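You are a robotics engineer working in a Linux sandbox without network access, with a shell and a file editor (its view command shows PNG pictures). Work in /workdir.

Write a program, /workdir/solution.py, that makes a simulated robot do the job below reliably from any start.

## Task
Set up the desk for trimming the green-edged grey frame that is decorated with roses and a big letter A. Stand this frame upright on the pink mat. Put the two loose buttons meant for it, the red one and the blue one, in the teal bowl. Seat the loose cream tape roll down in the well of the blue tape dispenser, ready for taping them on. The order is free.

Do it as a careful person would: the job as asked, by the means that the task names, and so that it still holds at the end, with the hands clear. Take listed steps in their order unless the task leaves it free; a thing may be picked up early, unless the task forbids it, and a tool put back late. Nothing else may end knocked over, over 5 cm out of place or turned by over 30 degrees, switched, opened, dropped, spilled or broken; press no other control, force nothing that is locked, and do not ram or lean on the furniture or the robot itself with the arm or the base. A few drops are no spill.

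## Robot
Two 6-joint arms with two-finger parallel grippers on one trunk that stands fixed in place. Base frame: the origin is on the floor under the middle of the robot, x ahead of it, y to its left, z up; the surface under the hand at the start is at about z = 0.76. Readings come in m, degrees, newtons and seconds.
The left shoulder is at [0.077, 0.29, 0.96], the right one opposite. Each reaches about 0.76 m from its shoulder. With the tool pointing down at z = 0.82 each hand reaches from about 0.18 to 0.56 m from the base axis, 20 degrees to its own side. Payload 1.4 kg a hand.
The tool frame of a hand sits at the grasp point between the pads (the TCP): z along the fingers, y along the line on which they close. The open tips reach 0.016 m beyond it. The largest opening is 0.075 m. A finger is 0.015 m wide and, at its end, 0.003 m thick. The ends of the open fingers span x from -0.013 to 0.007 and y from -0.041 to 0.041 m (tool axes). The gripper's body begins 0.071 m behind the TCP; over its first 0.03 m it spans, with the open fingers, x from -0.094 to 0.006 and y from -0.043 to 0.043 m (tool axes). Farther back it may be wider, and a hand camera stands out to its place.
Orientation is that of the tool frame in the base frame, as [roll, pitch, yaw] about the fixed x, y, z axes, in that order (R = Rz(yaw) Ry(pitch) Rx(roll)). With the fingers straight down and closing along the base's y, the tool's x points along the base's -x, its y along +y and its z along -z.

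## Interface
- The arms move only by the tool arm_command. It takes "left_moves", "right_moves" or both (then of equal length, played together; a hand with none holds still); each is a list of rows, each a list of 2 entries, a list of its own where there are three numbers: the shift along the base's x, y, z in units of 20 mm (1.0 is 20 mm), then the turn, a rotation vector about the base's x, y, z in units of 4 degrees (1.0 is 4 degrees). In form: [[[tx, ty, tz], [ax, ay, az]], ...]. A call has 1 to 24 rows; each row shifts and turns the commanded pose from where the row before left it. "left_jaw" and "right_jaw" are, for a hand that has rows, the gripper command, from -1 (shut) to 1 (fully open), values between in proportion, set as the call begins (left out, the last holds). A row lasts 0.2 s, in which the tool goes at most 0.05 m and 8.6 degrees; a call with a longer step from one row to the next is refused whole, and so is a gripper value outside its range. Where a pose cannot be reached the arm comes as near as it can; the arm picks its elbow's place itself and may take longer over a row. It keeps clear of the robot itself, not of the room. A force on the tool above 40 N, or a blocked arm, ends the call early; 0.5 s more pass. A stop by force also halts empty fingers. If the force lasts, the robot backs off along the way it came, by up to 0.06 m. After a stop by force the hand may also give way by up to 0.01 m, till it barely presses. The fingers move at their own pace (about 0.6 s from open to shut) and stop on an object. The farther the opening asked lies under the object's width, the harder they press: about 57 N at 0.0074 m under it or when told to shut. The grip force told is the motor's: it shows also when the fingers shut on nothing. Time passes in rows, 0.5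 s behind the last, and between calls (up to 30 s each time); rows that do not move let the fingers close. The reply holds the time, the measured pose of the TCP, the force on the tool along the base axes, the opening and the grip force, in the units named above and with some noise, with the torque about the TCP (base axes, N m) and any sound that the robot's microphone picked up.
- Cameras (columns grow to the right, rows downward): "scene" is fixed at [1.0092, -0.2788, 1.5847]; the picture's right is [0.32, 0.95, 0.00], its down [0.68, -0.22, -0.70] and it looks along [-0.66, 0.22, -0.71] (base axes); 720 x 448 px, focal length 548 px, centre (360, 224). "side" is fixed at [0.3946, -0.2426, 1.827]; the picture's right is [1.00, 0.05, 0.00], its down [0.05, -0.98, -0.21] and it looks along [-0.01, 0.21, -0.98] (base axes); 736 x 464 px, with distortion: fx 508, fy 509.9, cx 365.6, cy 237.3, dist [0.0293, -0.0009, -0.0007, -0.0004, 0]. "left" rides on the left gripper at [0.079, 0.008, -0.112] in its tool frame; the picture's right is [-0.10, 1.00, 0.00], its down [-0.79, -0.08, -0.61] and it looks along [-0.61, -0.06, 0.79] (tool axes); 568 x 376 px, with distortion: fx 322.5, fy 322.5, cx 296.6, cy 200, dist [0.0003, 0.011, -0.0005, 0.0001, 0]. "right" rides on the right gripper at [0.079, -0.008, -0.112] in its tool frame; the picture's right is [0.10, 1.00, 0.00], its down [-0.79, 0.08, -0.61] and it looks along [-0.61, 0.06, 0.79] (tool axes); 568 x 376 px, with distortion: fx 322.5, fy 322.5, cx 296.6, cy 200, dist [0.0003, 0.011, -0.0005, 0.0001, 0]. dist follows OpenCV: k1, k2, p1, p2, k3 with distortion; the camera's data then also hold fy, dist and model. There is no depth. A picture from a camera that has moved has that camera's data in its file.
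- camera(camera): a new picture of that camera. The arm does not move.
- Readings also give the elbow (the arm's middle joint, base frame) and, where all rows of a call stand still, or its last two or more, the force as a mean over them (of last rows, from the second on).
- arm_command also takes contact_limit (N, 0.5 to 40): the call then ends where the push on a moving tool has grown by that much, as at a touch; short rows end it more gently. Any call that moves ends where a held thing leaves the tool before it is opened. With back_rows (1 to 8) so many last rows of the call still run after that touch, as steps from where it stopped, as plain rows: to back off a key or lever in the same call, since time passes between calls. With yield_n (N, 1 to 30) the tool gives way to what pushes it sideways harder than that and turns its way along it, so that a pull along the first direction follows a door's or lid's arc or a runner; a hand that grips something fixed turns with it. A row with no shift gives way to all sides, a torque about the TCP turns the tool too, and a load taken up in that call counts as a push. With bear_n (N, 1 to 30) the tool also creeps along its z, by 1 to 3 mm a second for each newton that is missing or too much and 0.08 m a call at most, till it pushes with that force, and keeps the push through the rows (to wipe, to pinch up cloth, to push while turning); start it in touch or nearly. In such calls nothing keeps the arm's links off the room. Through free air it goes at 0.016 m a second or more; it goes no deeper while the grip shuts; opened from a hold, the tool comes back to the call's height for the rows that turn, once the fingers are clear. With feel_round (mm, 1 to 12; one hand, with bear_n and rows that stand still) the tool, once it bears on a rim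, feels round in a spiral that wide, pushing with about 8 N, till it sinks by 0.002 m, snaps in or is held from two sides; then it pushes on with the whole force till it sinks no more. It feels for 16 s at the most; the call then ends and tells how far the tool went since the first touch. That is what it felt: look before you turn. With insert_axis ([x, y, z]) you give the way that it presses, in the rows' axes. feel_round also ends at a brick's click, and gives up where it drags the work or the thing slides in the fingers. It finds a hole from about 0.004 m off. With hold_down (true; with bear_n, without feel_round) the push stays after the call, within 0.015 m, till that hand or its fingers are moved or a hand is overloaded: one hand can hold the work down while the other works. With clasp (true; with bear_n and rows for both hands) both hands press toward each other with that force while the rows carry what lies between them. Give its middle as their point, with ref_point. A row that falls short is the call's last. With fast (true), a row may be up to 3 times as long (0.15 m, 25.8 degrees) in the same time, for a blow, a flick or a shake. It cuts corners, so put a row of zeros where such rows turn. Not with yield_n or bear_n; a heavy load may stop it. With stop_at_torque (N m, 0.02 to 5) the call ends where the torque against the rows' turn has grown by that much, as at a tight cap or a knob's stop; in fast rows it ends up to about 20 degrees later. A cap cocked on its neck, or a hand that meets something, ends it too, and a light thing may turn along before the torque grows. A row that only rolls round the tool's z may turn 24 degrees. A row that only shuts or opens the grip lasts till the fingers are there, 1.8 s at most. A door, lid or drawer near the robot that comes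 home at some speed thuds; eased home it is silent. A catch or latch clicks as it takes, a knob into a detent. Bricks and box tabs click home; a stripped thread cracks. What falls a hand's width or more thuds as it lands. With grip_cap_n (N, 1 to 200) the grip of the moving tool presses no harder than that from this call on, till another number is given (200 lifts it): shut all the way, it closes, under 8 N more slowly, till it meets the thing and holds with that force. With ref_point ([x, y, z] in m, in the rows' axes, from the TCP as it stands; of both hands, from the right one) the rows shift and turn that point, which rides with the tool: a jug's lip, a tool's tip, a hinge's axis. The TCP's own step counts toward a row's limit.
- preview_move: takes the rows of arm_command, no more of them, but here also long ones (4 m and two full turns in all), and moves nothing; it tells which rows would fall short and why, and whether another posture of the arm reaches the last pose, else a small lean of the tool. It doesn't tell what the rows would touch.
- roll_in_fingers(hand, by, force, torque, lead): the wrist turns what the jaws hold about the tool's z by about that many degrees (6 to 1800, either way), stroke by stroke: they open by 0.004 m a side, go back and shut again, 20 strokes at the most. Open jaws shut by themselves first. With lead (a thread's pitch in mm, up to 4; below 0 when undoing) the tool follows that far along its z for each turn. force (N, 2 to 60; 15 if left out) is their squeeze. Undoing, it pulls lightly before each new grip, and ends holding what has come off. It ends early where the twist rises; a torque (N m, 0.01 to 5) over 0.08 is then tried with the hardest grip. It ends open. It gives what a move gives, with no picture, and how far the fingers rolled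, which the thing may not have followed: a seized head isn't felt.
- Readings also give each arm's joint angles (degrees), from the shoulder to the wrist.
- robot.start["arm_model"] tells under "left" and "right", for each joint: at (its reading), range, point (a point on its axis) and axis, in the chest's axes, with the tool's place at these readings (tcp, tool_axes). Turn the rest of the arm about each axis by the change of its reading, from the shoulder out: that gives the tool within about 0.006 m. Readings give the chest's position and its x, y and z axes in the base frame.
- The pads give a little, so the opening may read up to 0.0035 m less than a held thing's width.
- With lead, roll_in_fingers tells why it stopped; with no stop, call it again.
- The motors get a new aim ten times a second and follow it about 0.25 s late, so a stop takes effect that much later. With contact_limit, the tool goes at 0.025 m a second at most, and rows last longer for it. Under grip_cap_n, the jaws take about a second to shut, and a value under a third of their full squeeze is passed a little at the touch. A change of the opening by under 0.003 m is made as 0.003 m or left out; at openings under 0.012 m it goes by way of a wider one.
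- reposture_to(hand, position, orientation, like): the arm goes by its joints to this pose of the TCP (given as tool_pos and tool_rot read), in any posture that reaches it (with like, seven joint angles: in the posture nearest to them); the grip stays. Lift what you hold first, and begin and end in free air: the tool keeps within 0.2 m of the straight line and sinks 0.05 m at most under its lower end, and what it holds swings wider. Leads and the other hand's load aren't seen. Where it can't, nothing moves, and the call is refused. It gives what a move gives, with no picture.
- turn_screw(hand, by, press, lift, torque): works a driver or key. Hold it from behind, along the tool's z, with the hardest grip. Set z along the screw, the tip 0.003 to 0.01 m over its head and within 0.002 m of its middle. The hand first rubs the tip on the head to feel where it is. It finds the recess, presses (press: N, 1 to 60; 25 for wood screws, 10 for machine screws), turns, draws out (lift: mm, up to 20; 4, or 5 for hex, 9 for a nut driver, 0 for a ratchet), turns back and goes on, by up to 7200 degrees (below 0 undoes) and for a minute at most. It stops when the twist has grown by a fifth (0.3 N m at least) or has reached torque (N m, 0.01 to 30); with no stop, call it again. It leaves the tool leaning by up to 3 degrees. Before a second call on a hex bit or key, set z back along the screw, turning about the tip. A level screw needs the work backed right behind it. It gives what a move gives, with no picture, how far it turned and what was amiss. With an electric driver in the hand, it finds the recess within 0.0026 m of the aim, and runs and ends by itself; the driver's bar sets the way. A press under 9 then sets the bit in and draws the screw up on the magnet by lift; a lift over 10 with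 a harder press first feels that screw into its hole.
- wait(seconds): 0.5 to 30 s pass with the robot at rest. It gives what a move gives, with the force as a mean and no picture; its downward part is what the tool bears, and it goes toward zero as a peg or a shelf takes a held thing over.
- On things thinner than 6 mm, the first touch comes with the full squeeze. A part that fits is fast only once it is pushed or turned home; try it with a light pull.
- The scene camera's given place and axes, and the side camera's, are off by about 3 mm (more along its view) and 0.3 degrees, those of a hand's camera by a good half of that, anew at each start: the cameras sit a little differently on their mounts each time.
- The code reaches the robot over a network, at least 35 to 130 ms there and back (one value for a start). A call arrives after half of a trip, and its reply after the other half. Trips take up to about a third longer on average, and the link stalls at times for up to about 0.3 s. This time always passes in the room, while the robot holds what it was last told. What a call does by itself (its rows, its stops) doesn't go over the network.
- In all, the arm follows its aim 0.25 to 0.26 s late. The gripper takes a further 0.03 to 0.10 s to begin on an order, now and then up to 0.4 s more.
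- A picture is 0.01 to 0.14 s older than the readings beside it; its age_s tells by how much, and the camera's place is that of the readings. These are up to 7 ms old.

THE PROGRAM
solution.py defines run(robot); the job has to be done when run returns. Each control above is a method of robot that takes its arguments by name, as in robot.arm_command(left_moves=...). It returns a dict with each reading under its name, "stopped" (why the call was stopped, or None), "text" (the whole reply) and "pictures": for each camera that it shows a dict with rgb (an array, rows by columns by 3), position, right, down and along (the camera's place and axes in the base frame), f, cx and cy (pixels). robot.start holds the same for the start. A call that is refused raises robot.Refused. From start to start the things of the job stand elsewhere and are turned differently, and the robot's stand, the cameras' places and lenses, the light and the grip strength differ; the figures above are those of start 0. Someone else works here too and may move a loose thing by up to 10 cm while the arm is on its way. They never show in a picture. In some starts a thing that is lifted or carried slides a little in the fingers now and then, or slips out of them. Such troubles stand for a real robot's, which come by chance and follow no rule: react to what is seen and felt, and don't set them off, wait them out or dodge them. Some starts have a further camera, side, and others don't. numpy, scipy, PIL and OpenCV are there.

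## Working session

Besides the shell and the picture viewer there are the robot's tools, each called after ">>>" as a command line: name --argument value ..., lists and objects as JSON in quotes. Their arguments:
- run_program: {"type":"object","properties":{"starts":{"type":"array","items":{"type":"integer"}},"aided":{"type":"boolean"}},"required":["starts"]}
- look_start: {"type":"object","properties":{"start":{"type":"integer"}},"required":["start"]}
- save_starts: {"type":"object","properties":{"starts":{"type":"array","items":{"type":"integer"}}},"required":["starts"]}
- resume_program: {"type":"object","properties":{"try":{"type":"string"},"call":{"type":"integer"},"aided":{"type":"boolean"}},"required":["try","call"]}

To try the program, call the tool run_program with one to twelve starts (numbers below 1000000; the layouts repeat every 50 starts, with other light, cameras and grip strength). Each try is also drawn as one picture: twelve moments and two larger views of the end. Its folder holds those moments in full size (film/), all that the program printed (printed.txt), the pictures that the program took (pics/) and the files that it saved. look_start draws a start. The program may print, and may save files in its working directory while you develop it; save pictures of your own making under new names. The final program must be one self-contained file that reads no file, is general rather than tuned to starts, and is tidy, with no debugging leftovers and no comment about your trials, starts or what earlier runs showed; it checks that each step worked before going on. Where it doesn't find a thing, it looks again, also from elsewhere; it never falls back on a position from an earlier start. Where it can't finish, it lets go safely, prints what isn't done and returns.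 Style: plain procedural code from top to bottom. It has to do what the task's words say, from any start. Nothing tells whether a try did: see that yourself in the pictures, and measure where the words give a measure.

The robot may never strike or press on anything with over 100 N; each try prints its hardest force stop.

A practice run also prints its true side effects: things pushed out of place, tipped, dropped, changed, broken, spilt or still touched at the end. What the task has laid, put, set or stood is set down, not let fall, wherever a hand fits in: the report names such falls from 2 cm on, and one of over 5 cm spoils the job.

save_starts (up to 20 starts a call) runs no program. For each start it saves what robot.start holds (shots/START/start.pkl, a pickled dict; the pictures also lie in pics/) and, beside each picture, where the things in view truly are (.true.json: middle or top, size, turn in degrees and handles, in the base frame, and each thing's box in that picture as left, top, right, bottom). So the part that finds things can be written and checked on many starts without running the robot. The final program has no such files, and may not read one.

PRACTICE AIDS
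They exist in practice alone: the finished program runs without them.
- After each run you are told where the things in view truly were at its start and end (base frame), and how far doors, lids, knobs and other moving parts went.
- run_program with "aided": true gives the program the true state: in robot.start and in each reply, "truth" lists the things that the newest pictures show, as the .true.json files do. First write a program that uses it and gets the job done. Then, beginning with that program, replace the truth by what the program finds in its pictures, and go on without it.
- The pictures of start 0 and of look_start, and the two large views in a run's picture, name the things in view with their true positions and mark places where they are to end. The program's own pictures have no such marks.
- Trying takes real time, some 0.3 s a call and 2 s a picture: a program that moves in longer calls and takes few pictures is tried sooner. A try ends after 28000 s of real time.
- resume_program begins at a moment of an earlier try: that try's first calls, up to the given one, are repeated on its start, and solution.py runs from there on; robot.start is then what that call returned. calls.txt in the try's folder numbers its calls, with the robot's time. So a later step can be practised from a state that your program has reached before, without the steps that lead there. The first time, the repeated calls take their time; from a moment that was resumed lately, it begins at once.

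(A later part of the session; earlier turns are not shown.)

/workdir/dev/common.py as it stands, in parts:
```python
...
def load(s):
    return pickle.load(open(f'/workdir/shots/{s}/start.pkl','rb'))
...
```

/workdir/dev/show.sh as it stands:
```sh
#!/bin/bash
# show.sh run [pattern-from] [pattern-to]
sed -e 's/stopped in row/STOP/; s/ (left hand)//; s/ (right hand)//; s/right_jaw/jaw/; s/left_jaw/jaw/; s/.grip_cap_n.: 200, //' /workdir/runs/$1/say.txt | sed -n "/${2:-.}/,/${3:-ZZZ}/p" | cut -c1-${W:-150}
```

>>> run_program --starts '[8,30,11,23,38,9,12,37]' --aided true

```text
start 8: the program ran to its end; ended at 286 s after 181 calls; force stops 0; side effects: none; picture: runs/018_start8/film.png
truly, at the start (base frame, m): decorated letter frame middle [0.413, 0.147, 0.829], turned -30.0 degrees; pink craft mat middle [0.678, 0.183, 0.761], turned -58.0 degrees; button middle [0.308, 0.076, 0.762], turned 158.0 degrees; bead bowl middle [0.611, -0.216, 0.783], turned -157.0 degrees; button middle [0.484, -0.195, 0.762], turned 77.0 degrees; tape roll middle [0.407, -0.022, 0.785], turned -67.0 degrees; tape dispenser well top [0.578, -0.002, 0.77], turned -45.0 degrees; ink pad middle [0.396, 0.368, 0.768], turned -45.0 degrees; tape strip middle [0.548, -0.032, 0.816], turned -45.0 degrees; rubber stamp middle [0.29, 0.417, 0.774], turned -45.0 degrees; tape dispenser middle [0.573, -0.007, 0.788], turned -45.0 degrees; rubber stamp middle [0.329, 0.456, 0.774], turned -40.0 degrees; middle desk drawer middle [0.517, 0.022, 0.653], slid to 0.0 (shut 0.0, open 0.32); chipboard card middle [0.488, 0.467, 0.761], turned -49.0 degrees
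truly, at the end (base frame, m): decorated letter frame middle [0.68, 0.108, 0.831], turned 50.0 degrees; pink craft mat middle [0.678, 0.183, 0.761], turned -58.0 degrees; button middle [0.616, -0.221, 0.769], turned 82.0 degrees; bead bowl middle [0.611, -0.216, 0.783], turned -157.0 degrees; button middle [0.604, -0.208, 0.771], turned 102.0 degrees; tape roll middle [0.578, -0.002, 0.795], turned -44.0 degrees; tape dispenser well top [0.578, -0.002, 0.77], turned -45.0 degrees; paint dauber middle [0.3, 0.598, 0.801], turned -45.0 degrees; wooden plaque middle [0.215, 0.513, 0.766], turned -42.0 degrees; rubber stamp middle [0.29, 0.417, 0.774], turned -45.0 degrees; rubber stamp middle [0.329, 0.456, 0.774], turned -40.0 degrees; sanding block middle [0.113, 0.608, 0.775], turned 45.0 degrees; bead jar lid middle [0.41, 0.707, 0.849], turned -45.0 degrees; paint palette middle [0.382, 0.552, 0.765], turned -45.0 degrees; ink pad middle [0.396, 0.368, 0.768], turned -45.0 degrees; bead jar middle [0.41, 0.707, 0.806], turned -45.0 degrees
truly, parts that move: middle desk drawer slides from 0 (shut) to 320 (open) mm: 0 at the start, 0 to 0 on the way, 0 at the end; frame strut turns from 0 (shut) to 60 (open) degrees: 59.5 at the start, 59.2 to 59.7 on the way, 59.5 at the end; hole press lever turns from 0 (shut) to 30 (open) degrees: -0 at the start, -0 to -0 on the way, -0 at the end; hole press pin slides from 0 (shut) to 22 (open) mm: -0 at the start, -0 to -0 on the way, -0 at the end
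Done.

start 30: the program ran to its end; ended at 317 s after 191 calls; force stops 0; side effects: none; picture: runs/018_start30/film.png
truly, at the start (base frame, m): decorated letter frame middle [0.516, 0.165, 0.829], turned -88.0 degrees; pink craft mat middle [0.708, 0.0, 0.761], turned -103.0 degrees; button middle [0.464, 0.023, 0.762], turned -89.0 degrees; bead bowl middle [0.395, -0.219, 0.783], turned -71.0 degrees; button middle [0.304, -0.146, 0.762], turned 147.0 degrees; tape roll middle [0.395, -0.038, 0.785], turned -80.0 degrees; tape dispenser well top [0.507, -0.06, 0.77], turned -90.0 degrees; tape strip middle [0.465, -0.06, 0.816], turned -90.0 degrees; tape dispenser middle [0.5, -0.06, 0.788], turned -90.0 degrees; chipboard scrap middle [0.59, -0.201, 0.761], turned -65.0 degrees; rubber stamp middle [0.6, 0.44, 0.774], turned -90.0 degrees; chipboard scrap middle [0.582, -0.329, 0.761], turned -20.0 degrees; left desk drawer middle [0.481, 0.55, 0.653], slid to 0.0 (shut 0.0, open 0.32); hole press lever middle [0.616, -0.41, 0.895], turned to -0.0 degrees (shut 0.0, open 30.0); wooden plaque middle [0.615, 0.56, 0.766], turned -87.0 degrees; middle desk drawer middle [0.481, 0.0, 0.653], slid to 0.0 (shut 0.0, open 0.32)
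truly, at the end (base frame, m): decorated letter frame middle [0.675, 0.004, 0.83], turned 151.0 degrees; pink craft mat middle [0.708, 0.0, 0.761], turned -103.0 degrees; bead bowl middle [0.395, -0.219, 0.783], turned -71.0 degrees; button middle [0.394, -0.219, 0.772], turned 71.0 degrees; tape roll middle [0.508, -0.059, 0.795], turned -91.0 degrees; tape dispenser well top [0.507, -0.06, 0.77], turned -90.0 degrees
truly, parts that move: left desk drawer slides from 0 (shut) to 320 (open) mm: 0 at the start, 0 to 0 on the way, 0 at the end; hole press lever turns from 0 (shut) to 30 (open) degrees: -0 at the start, -0 to -0 on the way, -0 at the end; middle desk drawer slides from 0 (shut) to 320 (open) mm: 0 at the start, 0 to 0 on the way, 0 at the end; frame strut turns from 0 (shut) to 60 (open) degrees: 59.5 at the start, 59.5 to 59.9 on the way, 59.9 at the end; hole press pin slides from 0 (shut) to 22 (open) mm: -0 at the start, -0 to -0 on the way, -0 at the end
Done.

start 11: the program ran to its end; ended at 359 s after 218 calls; force stops 0; side effects: none; picture: runs/018_start11/film.png
truly, at the start (base frame, m): decorated letter frame middle [0.308, 0.086, 0.829], turned 43.0 degrees; pink craft mat middle [0.678, 0.183, 0.761], turned -58.0 degrees; button middle [0.46, -0.013, 0.762], turned 32.0 degrees; bead bowl middle [0.675, -0.24, 0.783], turned 35.0 degrees; button middle [0.528, -0.092, 0.762], turned 157.0 degrees; tape roll middle [0.491, 0.13, 0.785], turned 46.0 degrees; tape dispenser well top [0.578, -0.002, 0.77], turned -45.0 degrees; frame strut middle [0.272, 0.118, 0.8], turned to 59.5 degrees (shut 0.0, open 60.0); tape strip middle [0.548, -0.032, 0.816], turned -45.0 degrees; tape dispenser middle [0.573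, -0.007, 0.788], turned -45.0 degrees; ink pad middle [0.396, 0.368, 0.768], turned -45.0 degrees; rubber stamp middle [0.29, 0.417, 0.774], turned -45.0 degrees; middle desk drawer middle [0.517, 0.022, 0.653], slid to 0.0 (shut 0.0, open 0.32); rubber stamp middle [0.329, 0.456, 0.774], turned -40.0 degrees
truly, at the end (base frame, m): decorated letter frame middle [0.631, 0.223, 0.831], turned 121.0 degrees; pink craft mat middle [0.678, 0.183, 0.761], turned -58.0 degrees; bead bowl middle [0.675, -0.24, 0.783], turned 35.0 degrees; button middle [0.68, -0.241, 0.772], turned 100.0 degrees; tape roll middle [0.577, -0.001, 0.795], turned 135.0 degrees; tape dispenser well top [0.578, -0.002, 0.77], turned -45.0 degrees; paint dauber middle [0.3, 0.598, 0.801], turned -45.0 degrees; wooden plaque middle [0.215, 0.513, 0.766], turned -42.0 degrees; rubber stamp middle [0.29, 0.417, 0.774], turned -45.0 degrees; rubber stamp middle [0.329, 0.456, 0.774], turned -40.0 degrees; bead jar lid middle [0.41, 0.707, 0.849], turned -45.0 degrees; sanding block middle [0.113, 0.608, 0.775], turned 45.0 degrees; paint palette middle [0.382, 0.552, 0.765], turned -45.0 degrees; ink pad middle [0.396, 0.368, 0.768], turned -45.0 degrees; bead jar middle [0.41, 0.707, 0.806], turned -45.0 degrees; sponge middle [0.042, 0.693, 0.776]
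truly, parts that move: frame strut turns from 0 (shut) to 60 (open) degrees: 59.5 at the start, 59.4 to 59.9 on the way, 59.4 at the end; middle desk drawer slides from 0 (shut) to 320 (open) mm: 0 at the start, 0 to 0 on the way, 0 at the end; hole press lever turns from 0 (shut) to 30 (open) degrees: -0 at the start, -0 to -0 on the way, -0 at the end; hole press pin slides from 0 (shut) to 22 (open) mm: -0 at the start, -0 to -0 on the way, -0 at the end
Done.

start 23: the program ran to its end; ended at 1289 s after 898 calls; force stops 0; side effects: none; picture: runs/018_start23/film.png
truly, at the start (base frame, m): decorated letter frame middle [0.319, 0.122, 0.829], turned 94.0 degrees; pink craft mat middle [0.748, 0.183, 0.761], turned -58.0 degrees; button middle [0.558, -0.11, 0.762], turned -16.0 degrees; bead bowl middle [0.709, -0.238, 0.783], turned 63.0 degrees; button middle [0.508, -0.09, 0.762], turned 109.0 degrees; tape roll middle [0.513, 0.071, 0.785], turned 84.0 degrees; tape dispenser well top [0.649, -0.002, 0.77], turned -45.0 degrees; frame strut middle [0.272, 0.114, 0.8], turned to 59.5 degrees (shut 0.0, open 60.0); ink pad middle [0.467, 0.368, 0.768], turned -45.0 degrees; rubber stamp middle [0.361, 0.417, 0.774], turned -45.0 degrees; tape strip middle [0.619, -0.032, 0.816], turned -45.0 degrees; rubber stamp middle [0.4, 0.456, 0.774], turned -40.0 degrees; tape dispenser middle [0.643, -0.007, 0.788], turned -45.0 degrees
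truly, at the end (base frame, m): decorated letter frame middle [0.707, 0.215, 0.831], turned 121.0 degrees; pink craft mat middle [0.748, 0.183, 0.761], turned -58.0 degrees; button middle [0.585, -0.098, 0.762], turned -31.0 degrees; bead bowl middle [0.709, -0.238, 0.783], turned 63.0 degrees; button middle [0.51, -0.043, 0.762], turned -12.0 degrees; tape roll middle [0.648, -0.002, 0.795], turned 134.0 degrees; tape dispenser well top [0.649, -0.002, 0.77], turned -45.0 degrees; wooden plaque middle [0.286, 0.513, 0.766], turned -42.0 degrees; sanding block middle [0.184, 0.608, 0.775], turned 45.0 degrees; paint dauber middle [0.371, 0.598, 0.801], turned -45.0 degrees; rubber stamp middle [0.361, 0.417, 0.774], turned -45.0 degrees; rubber stamp middle [0.4, 0.456, 0.774], turned -40.0 degrees; sponge middle [0.113, 0.693, 0.776]; bead jar lid middle [0.481, 0.707, 0.849], turned -45.0 degrees; paint palette middle [0.453, 0.552, 0.765], turned -45.0 degrees
truly, parts that move: frame strut turns from 0 (shut) to 60 (open) degrees: 59.5 at the start, 59.1 to 59.9 on the way, 59.1 at the end; middle desk drawer slides from 0 (shut) to 320 (open) mm: 0 at the start, 0 to 0 on the way, 0 at the end; left desk drawer slides from 0 (shut) to 320 (open) mm: 0 at the start, 0 to 0 on the way, 0 at the end; trinket box lid turns from 0 (shut) to 105 (open) degrees: -0 at the start, -0 to -0 on the way, -0 at the end
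Not done: the red button is not in the bowl; the blue button is not in the bowl.

start 38: the program ran to its end; ended at 393 s after 236 calls; force stops 0; side effects: none; picture: runs/018_start38/film.png
truly, at the start (base frame, m): decorated letter frame middle [0.35, 0.142, 0.829], turned -88.0 degrees; pink craft mat middle [0.607, 0.183, 0.761], turned -58.0 degrees; button middle [0.244, 0.064, 0.762], turned -58.0 degrees; bead bowl middle [0.564, -0.231, 0.783], turned 150.0 degrees; button middle [0.446, -0.144, 0.762], turned -179.0 degrees; tape roll middle [0.46, 0.05, 0.785], turned -35.0 degrees; tape dispenser well top [0.507, -0.002, 0.77], turned -45.0 degrees; frame strut middle [0.397, 0.148, 0.8], turned to 59.5 degrees (shut 0.0, open 60.0); tape strip middle [0.477, -0.032, 0.816], turned -45.0 degrees; ink pad middle [0.325, 0.368, 0.768], turned -45.0 degrees; tape dispenser middle [0.502, -0.007, 0.788], turned -45.0 degrees; rubber stamp middle [0.219, 0.417, 0.774], turned -45.0 degrees; middle desk drawer middle [0.447, 0.022, 0.653], slid to 0.0 (shut 0.0, open 0.32); rubber stamp middle [0.258, 0.456, 0.774], turned -40.0 degrees; chipboard card middle [0.417, 0.467, 0.761], turned -49.0 degrees; sequin pot lid middle [0.666, 0.173, 0.778], turned -45.0 degrees
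truly, at the end (base frame, m): decorated letter frame middle [0.601, 0.146, 0.831], turned -159.0 degrees; pink craft mat middle [0.607, 0.183, 0.761], turned -58.0 degrees; bead bowl middle [0.564, -0.231, 0.783], turned 150.0 degrees; button middle [0.564, -0.231, 0.772], turned -74.0 degrees; tape roll middle [0.508, -0.001, 0.795], turned -45.0 degrees; paint dauber middle [0.23, 0.598, 0.801], turned -45.0 degrees; bead jar lid middle [0.339, 0.707, 0.849], turned -45.0 degrees; rubber stamp middle [0.258, 0.456, 0.774], turned -40.0 degrees; rubber stamp middle [0.219, 0.417, 0.774], turned -45.0 degrees; wooden plaque middle [0.145, 0.513, 0.766], turned -42.0 degrees; paint palette middle [0.311, 0.552, 0.765], turned -45.0 degrees; bead jar middle [0.339, 0.707, 0.806], turned -45.0 degrees; ink pad middle [0.325, 0.368, 0.768], turned -45.0 degrees; sanding block middle [0.042, 0.608, 0.775], turned 45.0 degrees; chipboard card middle [0.417, 0.467, 0.761], turned -49.0 degrees; brush water glass middle [0.254, 0.792, 0.81], turned -45.0 degrees
truly, parts that move: frame strut turns from 0 (shut) to 60 (open) degrees: 59.5 at the start, 58.8 to 59.9 on the way, 59.5 at the end; middle desk drawer slides from 0 (shut) to 320 (open) mm: 0 at the start, 0 to 0 on the way, 0 at the end; trinket box lid turns from 0 (shut) to 105 (open) degrees: -0 at the start, -0 to -0 on the way, -0 at the end; hole press lever turns from 0 (shut) to 30 (open) degrees: -0 at the start, -0 to -0 on the way, -0 at the end; hole press pin slides from 0 (shut) to 22 (open) mm: -0 at the start, -0 to -0 on the way, -0 at the end; pencil box lid turns from 0 (shut) to 100 (open) degrees: -0 at the start, -0 to -0 on the way, -0 at the end
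Done.

start 9: the program ran to its end; ended at 378 s after 240 calls; force stops 0; side effects: none; picture: runs/018_start9/film.png
truly, at the start (base frame, m): decorated letter frame middle [0.422, 0.272, 0.829], turned 105.0 degrees; pink craft mat middle [0.708, -0.05, 0.761], turned -103.0 degrees; button middle [0.544, 0.005, 0.762], turned -96.0 degrees; bead bowl middle [0.426, -0.387, 0.783], turned 41.0 degrees; button middle [0.322, -0.097, 0.762], turned -105.0 degrees; tape roll middle [0.427, 0.095, 0.785], turned -111.0 degrees; tape dispenser well top [0.507, -0.11, 0.77], turned -90.0 degrees; frame strut middle [0.377, 0.256, 0.8], turned to 59.5 degrees (shut 0.0, open 60.0); tape strip middle [0.465, -0.11, 0.816], turned -90.0 degrees; tape dispenser middle [0.5, -0.11, 0.788], turned -90.0 degrees; middle desk drawer middle [0.481, -0.05, 0.653], slid to 0.0 (shut 0.0, open 0.32)
truly, at the end (base frame, m): decorated letter frame middle [0.706, 0.001, 0.831], turned 81.0 degrees; pink craft mat middle [0.708, -0.05, 0.761], turned -103.0 degrees; button middle [0.427, -0.39, 0.769], turned 170.0 degrees; bead bowl middle [0.426, -0.387, 0.783], turned 41.0 degrees; button middle [0.428, -0.384, 0.772], turned 124.0 degrees; tape roll middle [0.508, -0.111, 0.795], turned -91.0 degrees; tape dispenser well top [0.507, -0.11, 0.77], turned -90.0 degrees; hole press lever middle [0.616, -0.46, 0.895], turned to -0.0 degrees (shut 0.0, open 30.0)
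truly, parts that move: frame strut turns from 0 (shut) to 60 (open) degrees: 59.5 at the start, 59.5 to 59.9 on the way, 59.8 at the end; middle desk drawer slides from 0 (shut) to 320 (open) mm: 0 at the start, 0 to 0 on the way, 0 at the end; hole press lever turns from 0 (shut) to 30 (open) degrees: -0 at the start, -0 to -0 on the way, -0 at the end; hole press pin slides from 0 (shut) to 22 (open) mm: -0 at the start, -0 to -0 on the way, -0 at the end; left desk drawer slides from 0 (shut) to 320 (open) mm: 0 at the start, 0 to 0 on the way, 0 at the end; right desk drawer slides from 0 (shut) to 320 (open) mm: 0 at the start, 0 to 0 on the way, 0 at the end
Done.

start 12: the program ran to its end; ended at 314 s after 188 calls; force stops 0; side effects: none; picture: runs/018_start12/film.png
truly, at the start (base frame, m): decorated letter frame middle [0.49, 0.124, 0.829], turned 103.0 degrees; pink craft mat middle [0.708, 0.0, 0.761], turned -103.0 degrees; button middle [0.497, 0.006, 0.762], turned 172.0 degrees; bead bowl middle [0.461, -0.347, 0.783], turned 175.0 degrees; button middle [0.373, -0.239, 0.762], turned 133.0 degrees; tape roll middle [0.39, -0.012, 0.785], turned -114.0 degrees; tape dispenser well top [0.507, -0.06, 0.77], turned -90.0 degrees; tape strip middle [0.465, -0.06, 0.816], turned -90.0 degrees; tape dispenser middle [0.5, -0.06, 0.788], turned -90.0 degrees; hole press lever middle [0.616, -0.41, 0.895], turned to -0.0 degrees (shut 0.0, open 30.0); chipboard scrap middle [0.59, -0.201, 0.761], turned -65.0 degrees; rubber stamp middle [0.6, 0.44, 0.774], turned -90.0 degrees; chipboard scrap middle [0.582, -0.33, 0.761], turned -20.0 degrees; frame strut middle [0.445, 0.11, 0.8], turned to 59.5 degrees (shut 0.0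, open 60.0); left desk drawer middle [0.482, 0.55, 0.653], slid to 0.0 (shut 0.0, open 0.32); ink pad middle [0.64, 0.33, 0.768], turned -90.0 degrees
truly, at the end (base frame, m): decorated letter frame middle [0.705, 0.057, 0.83], turned 80.0 degrees; pink craft mat middle [0.708, 0.0, 0.761], turned -103.0 degrees; button middle [0.464, -0.35, 0.769], turned 115.0 degrees; bead bowl middle [0.461, -0.347, 0.783], turned 175.0 degrees; button middle [0.459, -0.347, 0.772], turned -3.0 degrees; tape roll middle [0.508, -0.061, 0.795], turned -90.0 degrees; tape dispenser well top [0.507, -0.06, 0.77], turned -90.0 degrees
truly, parts that move: hole press lever turns from 0 (shut) to 30 (open) degrees: -0 at the start, -0 to -0 on the way, -0 at the end; frame strut turns from 0 (shut) to 60 (open) degrees: 59.5 at the start, 59.4 to 59.9 on the way, 59.9 at the end; left desk drawer slides from 0 (shut) to 320 (open) mm: 0 at the start, 0 to 0 on the way, 0 at the end; hole press pin slides from 0 (shut) to 22 (open) mm: -0 at the start, -0 to -0 on the way, -0 at the end; middle desk drawer slides from 0 (shut) to 320 (open) mm: 0 at the start, 0 to 0 on the way, 0 at the end
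Done.

start 37: the program ran to its end; ended at 310 s after 193 calls; force stops 0; side effects: none; picture: runs/018_start37/film.png
truly, at the start (base frame, m): decorated letter frame middle [0.422, 0.193, 0.829], turned -112.0 degrees; pink craft mat middle [0.708, -0.05, 0.761], turned -103.0 degrees; button middle [0.419, -0.049, 0.762], turned -9.0 degrees; bead bowl middle [0.477, -0.392, 0.783], turned -78.0 degrees; button middle [0.473, -0.166, 0.762], turned 28.0 degrees; tape roll middle [0.506, -0.038, 0.785], turned -87.0 degrees; tape dispenser well top [0.507, -0.11, 0.77], turned -90.0 degrees; tape strip middle [0.465, -0.11, 0.816], turned -90.0 degrees; frame strut middle [0.467, 0.179, 0.8], turned to 59.5 degrees (shut 0.0, open 60.0); tape dispenser middle [0.5, -0.11, 0.788], turned -90.0 degrees; chipboard scrap middle [0.59, -0.251, 0.761], turned -65.0 degrees; chipboard scrap middle [0.582, -0.38, 0.761], turned -20.0 degrees; hole press lever middle [0.616, -0.46, 0.895], turned to -0.0 degrees (shut 0.0, open 30.0); middle desk drawer middle [0.481, -0.05, 0.653], slid to 0.0 (shut 0.0, open 0.32); self-adhesive rose middle [0.67, -0.33, 0.766], turned -16.0 degrees; waxed backing card middle [0.68, -0.308, 0.76], turned -98.0 degrees
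truly, at the end (base frame, m): decorated letter frame middle [0.673, -0.033, 0.83], turned 141.0 degrees; pink craft mat middle [0.708, -0.05, 0.761], turned -103.0 degrees; bead bowl middle [0.477, -0.392, 0.783], turned -78.0 degrees; button middle [0.479, -0.393, 0.772], turned 11.0 degrees; tape roll middle [0.508, -0.109, 0.795], turned -90.0 degrees; tape dispenser well top [0.507, -0.11, 0.77], turned -90.0 degrees
truly, parts that move: frame strut turns from 0 (shut) to 60 (open) degrees: 59.5 at the start, 59.5 to 59.9 on the way, 59.8 at the end; hole press lever turns from 0 (shut) to 30 (open) degrees: -0 at the start, -0 to -0 on the way, -0 at the end; middle desk drawer slides from 0 (shut) to 320 (open) mm: 0 at the start, 0 to 0 on the way, 0 at the end; hole press pin slides from 0 (shut) to 22 (open) mm: -0 at the start, -0 to -0 on the way, -0 at the end; right desk drawer slides from 0 (shut) to 320 (open) mm: 0 at the start, 0 to 0 on the way, 0 at the end
Done.
```

```bash
cd /workdir/dev; for s in 8 30 11 38 9 12 37; do echo == $s; ./show.sh 018_start$s | grep -v '^  ' | grep -E '^PLAN|^down|blocked|loose|setback|FAILED|True' | sed -e 's/place.*skew/skew/; s/ strip.*//; s/loose roll.*err/loose/' | cut -c1-110; done; echo == 23;  ./show.sh 018_start23 | grep -v '^  ' | grep -E '^PLAN|^down|blocked|loose|setback|FAILED|True' | cut -c1-150 | head -50
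```

```text
== 8
PLAN roll right final 7.3 skew [15. -0. -0.] q [ 41.  34. 101.  20.  98.  14.] [ 28.  53.  67.  20.  80. -15.]
down 0.1 [ 2.  -0.7 -1. ]
down [ 0.2 -0.1 50.5] 9.3 true [ 0.8 -0.7 52. ]
loose [-0.9  3.1  1.3] -1.5 [1.73]
PLAN red button right final 6.9 skew [0. 0. 0.] q [ 57.  39. 102.  13.  90.  -5.] [ 11.  61.  56.  39. 101.  2
down 1.4 [-0.6  0.4 -1.3]
down -0.2
PLAN blue button right final 6.9 skew [0. 0. 0.] q [ 14.  46.  87.  42. 102.  71.] [ 12.  60.  58.  38. 109.  
down 2.8 [ 0.2 -0.5 -2.9]
down -0.1
PLAN frame left final 4.4 skew [0. 0. 0.] q [  0.  32.  94.  59.  50. -26.] [15. 41. 83. 13. 89. 72.]
down -2.7
== 30
PLAN roll right final 7.8 skew [0. 0. 0.] q [ 40.  34. 100.  28.  99.  27.] [30. 50. 66. 45. 99. 27.]
refit roll [395.7 -88.1 785.5] yaw 84 err [-5.3  5.9 -0.5] 0.4 [0.77 1.64] True
setback
PLAN roll right final 7.8 skew [0. 0. 0.] q [ 33.  29. 107.  26. 102.  36.] [30. 50. 67. 44. 99. 27.]
down -1.8 [0.9 0.2 1.6]
down [ 1.  -1.2 51.9] 7.5 true [ 0.  0. 53.]
loose [-7.1  5.8  1.7] 0.1 [1.61]
PLAN red button right final 7.1 skew [0. 0. 0.] q [ 39.  65.  49.  53.  85. -21.] [ 14.  26. 117.  23.  89.  -
down 0.4 [ 0.4  0.6 -0.5]
down -0.3
PLAN blue button right final 7.0 skew [0. 0. 0.] q [ 42.  23. 129.  27.  90. -79.] [ 18.  35. 103.  40.  90. -
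down 2.9 [-0.6 -1.6 -2.9]
down -0.4
PLAN frame right final 3.3 skew [  0.   0. -24.] q [29. 69. 42. 16. 38. 10.] [ 36.  46.  87. -13. 131.  65.]
down -3.4
== 11
PLAN frame left final 6.4 skew [0. 0. 0.] q [ 52. -26. 158.   7.  77. -94.] [ 23.  46.  72.  24. 108. -57.]
down -1.0
PLAN red button right final 6.7 skew [0. 0. 0.] q [ 38.  50.  81.  31. 104.  36.] [  2.  65.  54.  25.  73. -2
down -2.0 [ 0.7 -0.2  1.9]
down 1.0
PLAN blue button right final 6.3 skew [0. 0. 0.] q [ 19.  47.  89.  15.  68. -35.] [ 6. 68. 45. 31. 94.  5.]
down -2.2 [2.1 3.1 1.2]
down -0.6
PLAN roll left STOPOVER 5.3 skew [15. -0.  0.] q [ 23.  58.  55.  61.  87. -28.] [ 25.  42.  84.  41. 105.  45
down 1.5 [-0.   0.7 -1.5]
down -1.8
PLAN roll right final 7.3 skew [0. 0. 0.] q [ 47.  56.  66.  19. 100.  13.] [ 28.  55.  63.  23.  79. -13.]
down -3.9 [ 3.7 -0.5  2.1]
down [ 1.5 -0.4 56.8] 6.7 true [ 2.2 -2.1 58. ]
loose [-3.9 -2.8  0.2] 3.3 [1.23]
loose [-2.7 -2.6  1.8] -0.8 [1.7]
== 38
PLAN roll right final 6.5 skew [0. 0. 0.] q [42. 54. 63. 40. 87. -8.] [35. 54. 58. 45. 88. -5.]
down -4.4 [4.1 0.5 3.2]
down -1.5 [ 1.7 -1.3  1. ]
down [ 1.8 -0.7 53.5] 7.4 true [ 1.5 -0.  54. ]
loose [-5.1 -4.2  1.5] 0.1 [1.57]
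PLAN red button right final 7.1 skew [0. 0. 0.] q [66. 39. 98. 27. 90. -4.] [ 10.  58.  58.  50.  85. -30.]
down -0.2 [-0.7 -0.3  0.4]
down -2.1
PLAN blue button right final 7.0 skew [0. 0. 0.] q [23. 50. 79. 47. 92. 12.] [  14.   56.   64.   56.   92. -1
down 0.5 [-1.3  0.1 -0.5]
down 0.1
PLAN frame right final 4.9 skew [0. 0. 0.] q [ 35.  48.  77.  24.  27. -12.] [26. 68. 44.  4. 52. 28.]
TRAVEL FAILED ('right', array([26.812, 66.561, 40.107,  9.158, 52.755, 28.898]), 0.13)
setback
PLAN frame right final 4.4 skew [0. 0. 0.] q [ 31.  49.  87. -11.  20.   8.] [ 38.  46. 101. -49. 100.  48.]
down 1.5
== 9
PLAN roll right final 7.7 skew [-15.   0.   0.] q [ 55.  61.  51.  55. 122.  66.] [24. 43. 77. 39. 97. 17.]
down 0.5 [-1.3 -0.1  0.3]
down [-0.3  0.5 49.5] 8.7 true [ 0. -1. 51.]
loose [-3.5 -3.7  1. ] 0.0 [1.74]
PLAN frame right final 6.1 skew [0. 0. 0.] q [ 62.  46.  75.   9.  93. -61.] [ 27.  52.  64.  14.  85. -68.]
down 0.8
PLAN red button right final 6.9 skew [0. 0. 0.] q [34. 66. 48. 41. 97. 11.] [ -8.  33. 105.  44. 113.  91.]
refit red button [622.3  -3.9 762. ] yaw 0 err [78.3 -8.9  0. ] [0.79 1.29] True
setback
PLAN red button right final 5.1 skew [0. 0. 0.] q [ 34.  66.  59.  10. 113.  18.] [-10.  19. 132.  -3. 100.  1
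refit red button [538.6   1.4 762. ] yaw 0 err [-5.4 -3.6  0. ] [1.09 2.1 ] True
setback
PLAN red button right final 6.9 skew [0. 0. 0.] q [33. 64. 53. 37. 90. -3.] [-13.  22. 125.   7.  90.  -4.]
refit blue button [ 240.4 -122.5  762. ] yaw 0 err [-81.6 -25.5   0. ] [0.   1.17] True
setback
PLAN red button right final 6.7 skew [0. 0. 0.] q [ 34.  68.  44.  45. 102.  26.] [-17.  27. 115.  24.  68. -6
refit blue button [ 320.4 -100.7  762. ] yaw 0 err [-1.6 -3.7  0. ] [-0.    1.82] True
refit red button [606.7 -64.9 762. ] yaw 0 err [ 62.7 -69.9   0. ] [1.14 1.38] True
setback
PLAN blue button right final 7.1 skew [0. 0. 0.] q [ 40.  26. 120.  27.  78. -71.] [-12.  31. 107.  39.  77. -
refit red button [541.8   1.3 762. ] yaw 0 err [-2.2 -3.7  0. ] [0.38 1.83] True
setback
PLAN red button right final 6.9 skew [0. 0. 0.] q [34. 67. 46. 41. 97. 11.] [ -9.  33. 105.  43. 113.  91.]
refit red button [613.3 -36.6 762. ] yaw 0 err [ 69.3 -41.6   0. ] [0.98 1.51] True
setback
PLAN blue button right final 7.1 skew [0. 0. 0.] q [ 38.  35. 107.  36.  89.   2.] [  -6.   31.  109.   38.   
refit red button [541.7   1.3 762. ] yaw 0 err [-2.3 -3.7  0. ] [0.43 1.8 ] True
setback
PLAN red button right final 6.8 skew [0. 0. 0.] q [ 32.  66.  48.  40.  84. -18.] [ -9.  33. 105.  43. 113.  9
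refit blue button [ 240.8 -122.4  762. ] yaw 0 err [-81.2 -25.4   0. ] [0.   1.34] True
setback
PLAN red button right final 5.9 skew [0. 0. 0.] q [  44.   71.   46.   54.  112. -113.] [-23.  37. 100.  43.  
refit blue button [ 320.  -101.4  762. ] yaw 0 err [-2.  -4.4  0. ] [0.13 1.94] True
setback
PLAN red button right final 6.6 skew [0. 0. 0.] q [ 37.  57.  69.  22. 110.  25.] [ -3.  31. 111.  34. 125.  8
down -3.2 [1.7 1.3 2.7]
down 0.4
PLAN blue button right final 7.0 skew [0. 0. 0.] q [ 39.  26. 121.  19.  85. -26.] [-14.  31. 107.  34. 100.  
down -1.8 [-2.7 -1.9  2.4]
down -0.5
== 12
PLAN roll right final 7.8 skew [15. -0.  0.] q [38. 45. 79. 52. 96. 63.] [ 29.  48.  68.  44. 101.  29.]
down -1.7 [ 0.7 -0.9  1.7]
down [ 0.2  0.3 52.8] 7.3 true [ 0.  1. 54.]
loose [-1.7 -0.4  0.7] 1.0 [1.65]
PLAN frame left final 6.4 skew [0. 0. 0.] q [ 41.  23. 112.   8. 110. -43.] [ 28.  59.  49.  29.  86. -71.]
down -0.2
PLAN red button right final 6.0 skew [0. 0. 0.] q [  48.   61.   66.   46.  114. -102.] [  3.  38.  99.  42.  
down 1.4 [ 1.  -1.2 -1.1]
down -1.3
PLAN blue button right final 6.7 skew [0. 0. 0.] q [ 15.  43.  97.  50.  94. -13.] [-11.  34. 104.  36.  95.  
down 1.2 [-0.3 -0.3 -1.3]
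down 0.3
== 37
PLAN roll right final 7.2 skew [0. 0. 0.] q [ 32.  55.  62.  46. 100.  32.] [24. 45. 75. 41. 98. 25.]
down 0.3 [ 1.8  1.2 -1. ]
down [ 0.9  1.  52.9] 6.2 true [ 0.  0. 54.]
loose [0.9 4.8 1.5] -0.6 [1.83]
PLAN frame right final 6.5 skew [0. 0. 0.] q [35. 60. 50. 37. 40.  1.] [ 31.  43.  85.   2. 121.  75.]
down -3.7
PLAN red button right final 6.9 skew [0. 0. 0.] q [ 41.  48.  82.  49.  90. -77.] [ -6.  42.  91.  47.  90. -9
TRAVEL FAILED ('right', array([ 41.157,  43.421,  78.111,  57.866,  89.647, -76.911]))
setback
PLAN red button right final 6.9 skew [0. 0. 0.] q [ 41.  48.  82.  49.  90. -77.] [ -6.  42.  91.  47.  90. -9
down -0.7 [-0.6 -0.4  0.7]
down 0.4
PLAN blue button right final 6.6 skew [0. 0. 0.] q [  8.  45.  93.  40.  78. 100.] [-17.  40.  93.  42.  93.  
down 1.1 [-0.1  1.3 -1.2]
down -0.5
== 23
PLAN roll right final 5.0 place [0.65  0.001 0.781] skew [15.  2. 15.] q [ 42.  65.  47.  41. 109.  30.] [ 24.  70.  41.  25.  75. -11.]
down 1.3 [-1.5  2.5 -0.5]
down [-0.9  1.1 45.5] 9.8 true [ 0.1 -0.  46. ] strip [[0.811, 0.817]]
loose roll [653.5   2.  795.4] yaw 134 err [5.5 4.  0.4] 0.2 [1.28]
PLAN frame left final 6.8 place [0.708 0.22  0.762] skew [0. 0. 0.] q [ 58.  -9. 148.  23. 124. -31.] [ 16.  62.  44.  46. 117. -48.]
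down 7.3
PLAN red button right final 5.2 place [ 0.708 -0.236  0.776] skew [0. 0. 0.] q [ 10.  67.  52.  53.  44. -73.] [ 7. 67. 55. 13. 96.  7.]
down -1.7 [ 1.  -0.3  1.4]
setback
PLAN red button right final 5.2 place [ 0.707 -0.236  0.776] skew [0. 0. 0.] q [ 26.  47.  98.  -7. 110.  21.] [ 7. 69. 51. 16. 96.  7.]
down -1.5 [-0.2  0.6  2.4]
setback
PLAN red button right final 5.2 place [ 0.707 -0.236  0.776] skew [0. 0. 0.] q [ 16.  52.  87.  -1.  70. -18.] [ 7. 69. 51. 16. 96.  7.]
refit red button [722.3  13.2 762. ] yaw 0 err [137.3 111.2   0. ] [1.24 1.44] True
setback
PLAN blue button right STOPOVER 4.6 place [ 0.51 -0.04  0.76] skew [0. 0. 0.] q [ 22.  58.  65.  52.  69. -64.] [ 28.  57.  67.  39.  79. -27.]
down -2.1 [2.  0.8 1.4]
down -0.1
PLAN blue button right STOPOVER 3.6 place [ 0.51 -0.04  0.76] skew [0. 0. 0.] q [ 33.  63.  54.  54. 113.  63.] [30. 55. 72. 33. 91.  2.]
down -0.3 [-0.3  1.5  0.5]
down -0.6
PLAN blue button left STOPOVER 2.6 place [ 0.51 -0.04  0.76] skew [0. 0. 0.] q [36. 69. 46. 43. 86. -5.] [37. 68. 47. 42. 86. -5.]
down 0.6 [-1.   0.4 -0.2]
down 0.4
PLAN blue button right STOPOVER 1.6 place [ 0.51 -0.04  0.76] skew [0. 0. 0.] q [ 27.  59.  62.  46.  74. -43.] [ 29.  56.  70.  34.  85. -13.]
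down -1.8 [0.8 0.6 1.6]
down 0.6
PLAN blue button left STOPOVER 0.5 place [ 0.51 -0.04  0.76] skew [0. 0. 0.] q [ 35.  68.  45.  45.  79. -20.] [37. 66. 50. 41. 92.  9.]
down 0.5 [-0.3 -0.1 -0.5]
down 1.9
PLAN blue button right STOPOVER -0.4 place [ 0.51 -0.04  0.76] skew [0. 0. 0.] q [ 30.  56.  69.  37. 103.  30.] [29. 55. 71. 33. 91.  2.]
down -1.4 [0.6 1.  1.3]
down 0.0
PLAN blue button right STOPOVER -1.4 place [ 0.51 -0.04  0.76] skew [0. 0. 0.] q [ 29.  56.  69.  35.  84. -13.] [30. 56. 70. 34. 97. 17.]
down -1.4 [1.1 1.4 1. ]
down -0.5
PLAN blue button right STOPOVER -2.4 place [ 0.51 -0.04  0.76] skew [0. 0. 0.] q [ 33.  65.  50.  56. 113.  63.] [ 33.  63.  54.  54. 113.  63.]
down -1.5 [ 0.4 -0.7  1.5]
down -0.7
PLAN blue button right STOPOVER -3.4 place [ 0.51 -0.04  0.76] skew [0. 0. 0.] q [30. 56. 70. 34. 97. 16.] [ 27.  60.  61.  46.  73. -43.]
down -1.3 [ 0.8 -0.2  1.1]
down 0.2
PLAN blue button right STOPOVER -4.4 place [ 0.51 -0.04  0.76] skew [0. 0. 0.] q [ 31.  57.  67.  38. 104.  31.] [ 33.  63.  55.  54. 113.  63.]
down -1.3 [-0.7  0.   1.8]
down 0.4
PLAN blue button right STOPOVER -5.4 place [ 0.51 -0.04  0.76] skew [0. 0. 0.] q [ 32.  59.  63.  44. 108.  46.] [ 29.  55.  70.  34.  84. -13.]
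down -2.0 [ 0.7 -0.3  1.9]
down -0.4
PLAN blue button right STOPOVER -6.4 place [ 0.51 -0.04  0.76] skew [0. 0. 0.] q [ 31.  57.  67.  38. 103.  31.] [ 28.  57.  67.  39.  79. -27.]
down -1.6 [ 1.2 -1.1  1.2]
```

```bash
cd /workdir/dev; ./show.sh 018_start23 'PLAN red' 'PLAN blue' | grep -v 'pic#' | awk '/^find/ && !/button/ {next} {print}' | grep -v -E 'n=(1[5-9]|2[0-4]) ' | head -75 | cut -c1-140; cat pics.py | head -30
```

```text
PLAN red button right final 5.2 place [ 0.708 -0.236  0.776] skew [0. 0. 0.] q [ 10.  67.  52.  53.  44. -73.] [ 7. 67. 55. 13. 96.  7.]
  #107 t=183.2 r n=1 {'jaw': 0.06666666666666665} [0.2279, -0.5004, 1.1281] F [-0.3, 0.8, -2.8] gap 0.0401 0.1  
  #109 t=190.2 r n=5  [0.5596, -0.1618, 0.8088] F [-13.4, 0.5, 0.5] gap 0.0401 0.1  
  #112 t=192.2 r n=5  [0.5594, -0.1613, 0.8088] F [-6.4, -0.2, 0.6] gap 0.0401 0.1  
refit red button [ 559.1 -114.   762. ] yaw 0 err [ 1.1 -4.   0. ] [1.29 1.29] False
  #114 t=194.4 r n=6  [0.5553, -0.1439, 0.7997] F [-2.7, -0.7, -0.6] gap 0.0401 0.1  
  #115 t=196.7 r n=9  [0.5559, -0.124, 0.7797] F [0.3, -1.0, 1.0] gap 0.0401 0.0  
  #116 t=197.5 r n=1  [0.5558, -0.124, 0.7797] F [0.4, -0.5, 1.5] gap 0.0401 0.1  
refit red button [ 560.2 -117.5  762. ] yaw 0 err [ 2.2 -7.5  0. ] [1.12 1.11] False
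  #118 t=199.2 r n=4  [0.5544, -0.1263, 0.7763] F [-4.4, 0.2, 2.4] gap 0.0401 0.1  
  #119 t=200.5 r n=4  [0.5563, -0.1268, 0.775] F [-6.9, -1.2, 0.8] gap 0.0401 0.0  
  #120 t=202.2 r n=5  [0.5573, -0.1267, 0.7709] F [1.8, -0.9, 3.1] gap 0.0401 0.4  
  #121 t=203.6 r n=4  [0.5572, -0.1267, 0.7706] F [5.0, -1.3, 4.8] gap 0.0401 0.1  
down -1.7 [ 1.  -0.3  1.4]
  #122 t=204.8 r n=2 {'jaw': -1.0} [0.5573, -0.1271, 0.7704] F [3.8, -0.6, 2.8] gap 0.0 41.5  
took red button right
setback
  #123 t=206.1 r n=2 {'jaw': 0.06666666666666665} [0.5728, -0.1273, 0.7711] F [4.1, 0.0, 2.8] gap 0.0397 0.1  
  #124 t=209.0 r n=11  [0.5702, -0.1662, 0.8102] F [5.5, -0.4, -1.4] gap 0.0401 0.0  
  #125 t=210.4 l n=4  [0.2298, 0.503, 1.1315] F [1.3, 1.5, 2.2] gap 0.0576 0.1  
  #134 t=238.5 l n=4  [0.2297, 0.505, 1.129] F [-0.7, -2.2, -2.3] gap 0.0576 0.0  
  #142 t=261.1 r n=4  [0.2313, -0.5035, 1.1292] F [-0.7, 1.9, -3.3] gap 0.0401 0.1  
find red button [ 561.2 -100.2  762. ] yaw 0 err [0.2 1.8 0. ] [ 1.75 -0.01]
find blue button [508.3 -88.2 762. ] yaw 0 err [0.3 1.8 0. ] [1.98 0.01 2.18]
PLAN red button right final 5.2 place [ 0.707 -0.236  0.776] skew [0. 0. 0.] q [ 26.  47.  98.  -7. 110.  21.] [ 7. 69. 51. 16. 96.  7.]
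  #145 t=271.4 r n=1 {'jaw': 0.06666666666666665} [0.2313, -0.5037, 1.1296] F [-0.5, 1.8, -3.0] gap 0.0401 0.0  
  #147 t=277.5 r n=1  [0.5127, -0.1061, 0.8057] F [0.0, 0.2, 1.2] gap 0.0401 0.0  
  #150 t=278.7 r n=1  [0.5126, -0.1061, 0.8056] F [0.3, 0.1, 1.7] gap 0.0401 0.0  
refit red button [557.7 -99.3 762. ] yaw 0 err [-3.3  2.7  0. ] [1.36 1.36] False
  #152 t=280.7 r n=6  [0.5289, -0.1046, 0.7954] F [-3.5, -1.8, 1.8] gap 0.0401 0.0  
  #153 t=282.7 r n=7  [0.5535, -0.1008, 0.7783] F [-5.0, -1.2, 2.1] gap 0.0401 0.0  
  #154 t=283.5 r n=1  [0.5535, -0.1008, 0.7783] F [-4.5, -2.0, 2.7] gap 0.0401 0.0  
refit red button [ 553.7 -100.5  762. ] yaw 0 err [-7.3  1.5  0. ] [1.14 1.14] False
  #156 t=285.4 r n=5  [0.5486, -0.1038, 0.7769] F [3.3, 2.7, -2.7] gap 0.0401 0.1  
  #157 t=287.3 r n=7  [0.5478, -0.1057, 0.767] F [-0.5, 0.6, 2.5] gap 0.0401 0.0  
  #158 t=288.7 r n=4  [0.5507, -0.1047, 0.7668] F [-6.0, -1.2, 4.1] gap 0.0401 0.2  
down -1.5 [-0.2  0.6  2.4]
  #159 t=289.9 r n=2 {'jaw': -1.0} [0.5525, -0.1049, 0.7666] F [-3.8, -1.7, 1.7] gap 0.0 41.2  
took red button right
setback
  #160 t=291.1 r n=2 {'jaw': 0.06666666666666665} [0.5525, -0.1018, 0.767] F [-2.1, 0.2, 3.1] gap 0.0401 0.0  
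  #161 t=293.6 r n=10  [0.5117, -0.1054, 0.8032] F [4.0, 1.1, -1.8] gap 0.0401 0.0  
  #170 t=321.2 l n=4  [0.2292, 0.5048, 1.1306] F [0.1, -1.7, -2.9] gap 0.0576 0.1  
  #178 t=343.7 r n=4  [0.233, -0.5029, 1.1298] F [-0.3, 2.7, -2.7] gap 0.0401 0.0  
find red button [585.6 -95.6 762. ] yaw 0 err [0.6 2.4 0. ] [ 1.78 -0.01]
find blue button [508.4 -88.3 762. ] yaw 0 err [0.4 1.7 0. ] [2.   0.01 2.2 ]
PLAN red button right final 5.2 place [ 0.707 -0.236  0.776] skew [0. 0. 0.] q [ 16.  52.  87.  -1.  70. -18.] [ 7. 69. 51. 16. 96.  7.]
  #181 t=354.0 r n=1 {'jaw': 0.06666666666666665} [0.233, -0.5032, 1.1301] F [-1.1, 1.6, -2.4] gap 0.0401 0.1  
  #183 t=360.1 r n=1  [0.5524, -0.1314, 0.8007] F [-1.5, -1.0, 1.3] gap 0.0401 0.1  
  #186 t=361.3 r n=1  [0.5524, -0.1313, 0.8006] F [-1.4, -0.9, 1.9] gap 0.0401 0.1  
refit red button [ 583.2 -101.2  762. ] yaw 0 err [-1.8 -3.2  0. ] [1.13 1.23] False
  #188 t=363.4 r n=6  [0.5625, -0.1251, 0.7933] F [-4.3, -1.6, 0.9] gap 0.0401 0.0  
  #189 t=365.4 r n=7  [0.5756, -0.1068, 0.7753] F [-4.8, -1.8, 1.6] gap 0.0401 0.1  
  #190 t=366.1 r n=1  [0.5756, -0.1068, 0.7753] F [-4.8, -1.9, 0.9] gap 0.0401 0.0  
refit red button [722.3  13.2 762. ] yaw 0 err [137.3 111.2   0. ] [1.24 1.44] True
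setback
  #192 t=369.0 r n=10  [0.5484, -0.135, 0.8125] F [6.0, 2.5, -1.4] gap 0.0401 0.1  
PLAN blue button right STOPOVER 4.6 place [ 0.51 -0.04  0.76] skew [0. 0. 0.] q [ 22.  58.  65.  52.  69. -64.] [ 28.  57.  67.  39.  79. -2
from ev import *
class One:
    def __init__(s,start): s.start=start
    def camera(s,camera): return s.rep
def extract(run,upto=10**9):
    f=f'/workdir/tmp/pics_{run}.pkl'
    start,log=pickle.load(open(f'/workdir/runs/{run}/log.pkl','rb'))
    R=One(start); begin(R)
    if os.path.exists(f):
        out,extra,a=pickle.load(open(f,'rb')); state.update(extra); arms.update(a); return out
    out={}; n=0
    for i,(name,kw,r) in enumerate(log[:upto],1):
        if name!='camera': state['reply']=r; continue
        R.rep=r; c=kw['camera']; p=look(c)
        if c=='scene' and 'scene' not in state['fixed']: state['fixed']['scene']=p['pose']; add_to_map(p)
        elif c=='side' and 'side' not in state['fixed']:
            register(p,np.array([0.006]*3+[0.01]*3)); state['fixed']['side']=p['pose']; add_to_map(p)
        elif c in SIDE and n<6: n+=1; add_to_map(p)
        p['truth']=r.get('truth'); p['reply']={k:v for k,v in state['reply'].items() if k not in ('pictures','truth')}
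        if c in SIDE: p['tool']=p['pose']@inverse(arms[c]['mount']); p['gap']=gap(c)
        out[i]=p
    pickle.dump((out,{k:state[k] for k in ('map','weight','fixed')},arms),open(f,'wb')); return out
def offset(P):
    """scene-frame offset from truth, from the dispenser in the first survey"""
    first=list(P.values())[2:10]; T,_=search('dispenser',first); things['dispenser']=T
    t=[t for p in P.values() for t in p['truth'] or [] if t['name']=='tape dispenser'][0]
    return T@inverse(standing(*t['centre'][:2],t['yaw']+90)@shift(0.007*X))
def true_of(p,name):
    t=[t for t in p['truth'] if t['name']==name]
    return t[0] if t else None
```

```bash
cd /workdir/dev; ./show.sh 018_start9 'PLAN red' 'PLAN blue' | grep -E 'pic#|refit|PLAN' | head -24 | cut -c1-120; cat > t53.py <<'EOF'
# t53.py RUN out.png idx... : montage of logged pictures
from lib import *
from PIL import Image
run=sys.argv[1]; start,log=pickle.load(open(f'/workdir/runs/{run}/log.pkl','rb'))
ims=[]
for i in map(int,sys.argv[3:]):
    n,kw,r=log[i-1]; im=Image.fromarray(np.asarray(r['pictures'][kw['camera']]['rgb'])); ims.append(im.resize((568,376)))
W=2 if len(ims)<5 else 3; H=(len(ims)+W-1)//W; M=Image.new('RGB',(568*W,376*H))
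for k,im in enumerate(ims): M.paste(im,(568*(k%W),376*(k//W)))
M.save('/workdir/tmp/'+sys.argv[2])
EOF
```

```text
PLAN red button right final 6.9 place [ 0.423 -0.39   0.776] skew [0. 0. 0.] q [34. 66. 48. 41. 97. 11.] [ -8.  33. 105.
  pic#99 r  q=0.53 a=601 chi=2 [ 1.5 -1.6 -0.3  0.   0.1 -0.2]
refit red button [622.3  -3.9 762. ] yaw 0 err [78.3 -8.9  0. ] [0.79 1.29] True
PLAN red button right final 5.1 place [ 0.423 -0.39   0.776] skew [0. 0. 0.] q [ 34.  66.  59.  10. 113.  18.] [-10.  19
  pic#106 r  q=0.50 a=308 chi=3 [0.4 0.5 0.9 0.1 0.5 0.2]
refit red button [538.6   1.4 762. ] yaw 0 err [-5.4 -3.6  0. ] [1.09 2.1 ] True
PLAN red button right final 6.9 place [ 0.423 -0.39   0.776] skew [0. 0. 0.] q [33. 64. 53. 37. 90. -3.] [-13.  22. 125.
refit blue button [ 240.4 -122.5  762. ] yaw 0 err [-81.6 -25.5   0. ] [0.   1.17] True
  pic#113 r  q=0.64 a=630 chi=0 [-0.2 -0.2 -0.3  0.  -0.1  0.1]
refit red button [539.8  -0.2 762. ] yaw 0 err [-4.2 -5.2  0. ] [1.52 1.52] False
PLAN red button right final 6.7 place [ 0.423 -0.39   0.776] skew [0. 0. 0.] q [ 34.  68.  44.  45. 102.  26.] [-17.  27
refit blue button [ 320.4 -100.7  762. ] yaw 0 err [-1.6 -3.7  0. ] [-0.    1.82] True
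  pic#120 r  q=0.58 a=537 chi=2 [ 1.3 -0.9 -0.7 -0.  -0.1 -0.2]
refit red button [606.7 -64.9 762. ] yaw 0 err [ 62.7 -69.9   0. ] [1.14 1.38] True
PLAN blue button right final 7.1 place [ 0.423 -0.39   0.776] skew [0. 0. 0.] q [ 40.  26. 120.  27.  78. -71.] [-12.  3
PLAN red button right final 6.9 place [ 0.423 -0.39   0.776] skew [0. 0. 0.] q [34. 67. 46. 41. 97. 11.] [ -9.  33. 105.
  pic#134 r  q=0.58 a=544 chi=1 [-0.1  1.1 -0.6  0.1  0.1  0.1]
refit red button [613.3 -36.6 762. ] yaw 0 err [ 69.3 -41.6   0. ] [0.98 1.51] True
PLAN blue button right final 7.1 place [ 0.423 -0.39   0.776] skew [0. 0. 0.] q [ 38.  35. 107.  36.  89.   2.] [  -6.  
PLAN red button right final 6.8 place [ 0.423 -0.39   0.776] skew [0. 0. 0.] q [ 32.  66.  48.  40.  84. -18.] [ -9.  33
refit blue button [ 240.8 -122.4  762. ] yaw 0 err [-81.2 -25.4   0. ] [0.   1.34] True
  pic#148 r  q=0.54 a=538 chi=1 [-0.4  1.2  0.3 -0.1  0.1  0.1]
refit red button [540.4  -0.3 762. ] yaw 0 err [-3.6 -5.3  0. ] [1.88 1.88] False
PLAN red button right final 5.9 place [ 0.423 -0.39   0.776] skew [0. 0. 0.] q [  44.   71.   46.   54.  112. -113.] [-2
```

```bash
cd /workdir/dev; python3 t53.py 018_start9 m.png 99 120 110 148; python3 t53.py 018_start23 m2.png 117 155 191 187
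```

```text
(no output)
```

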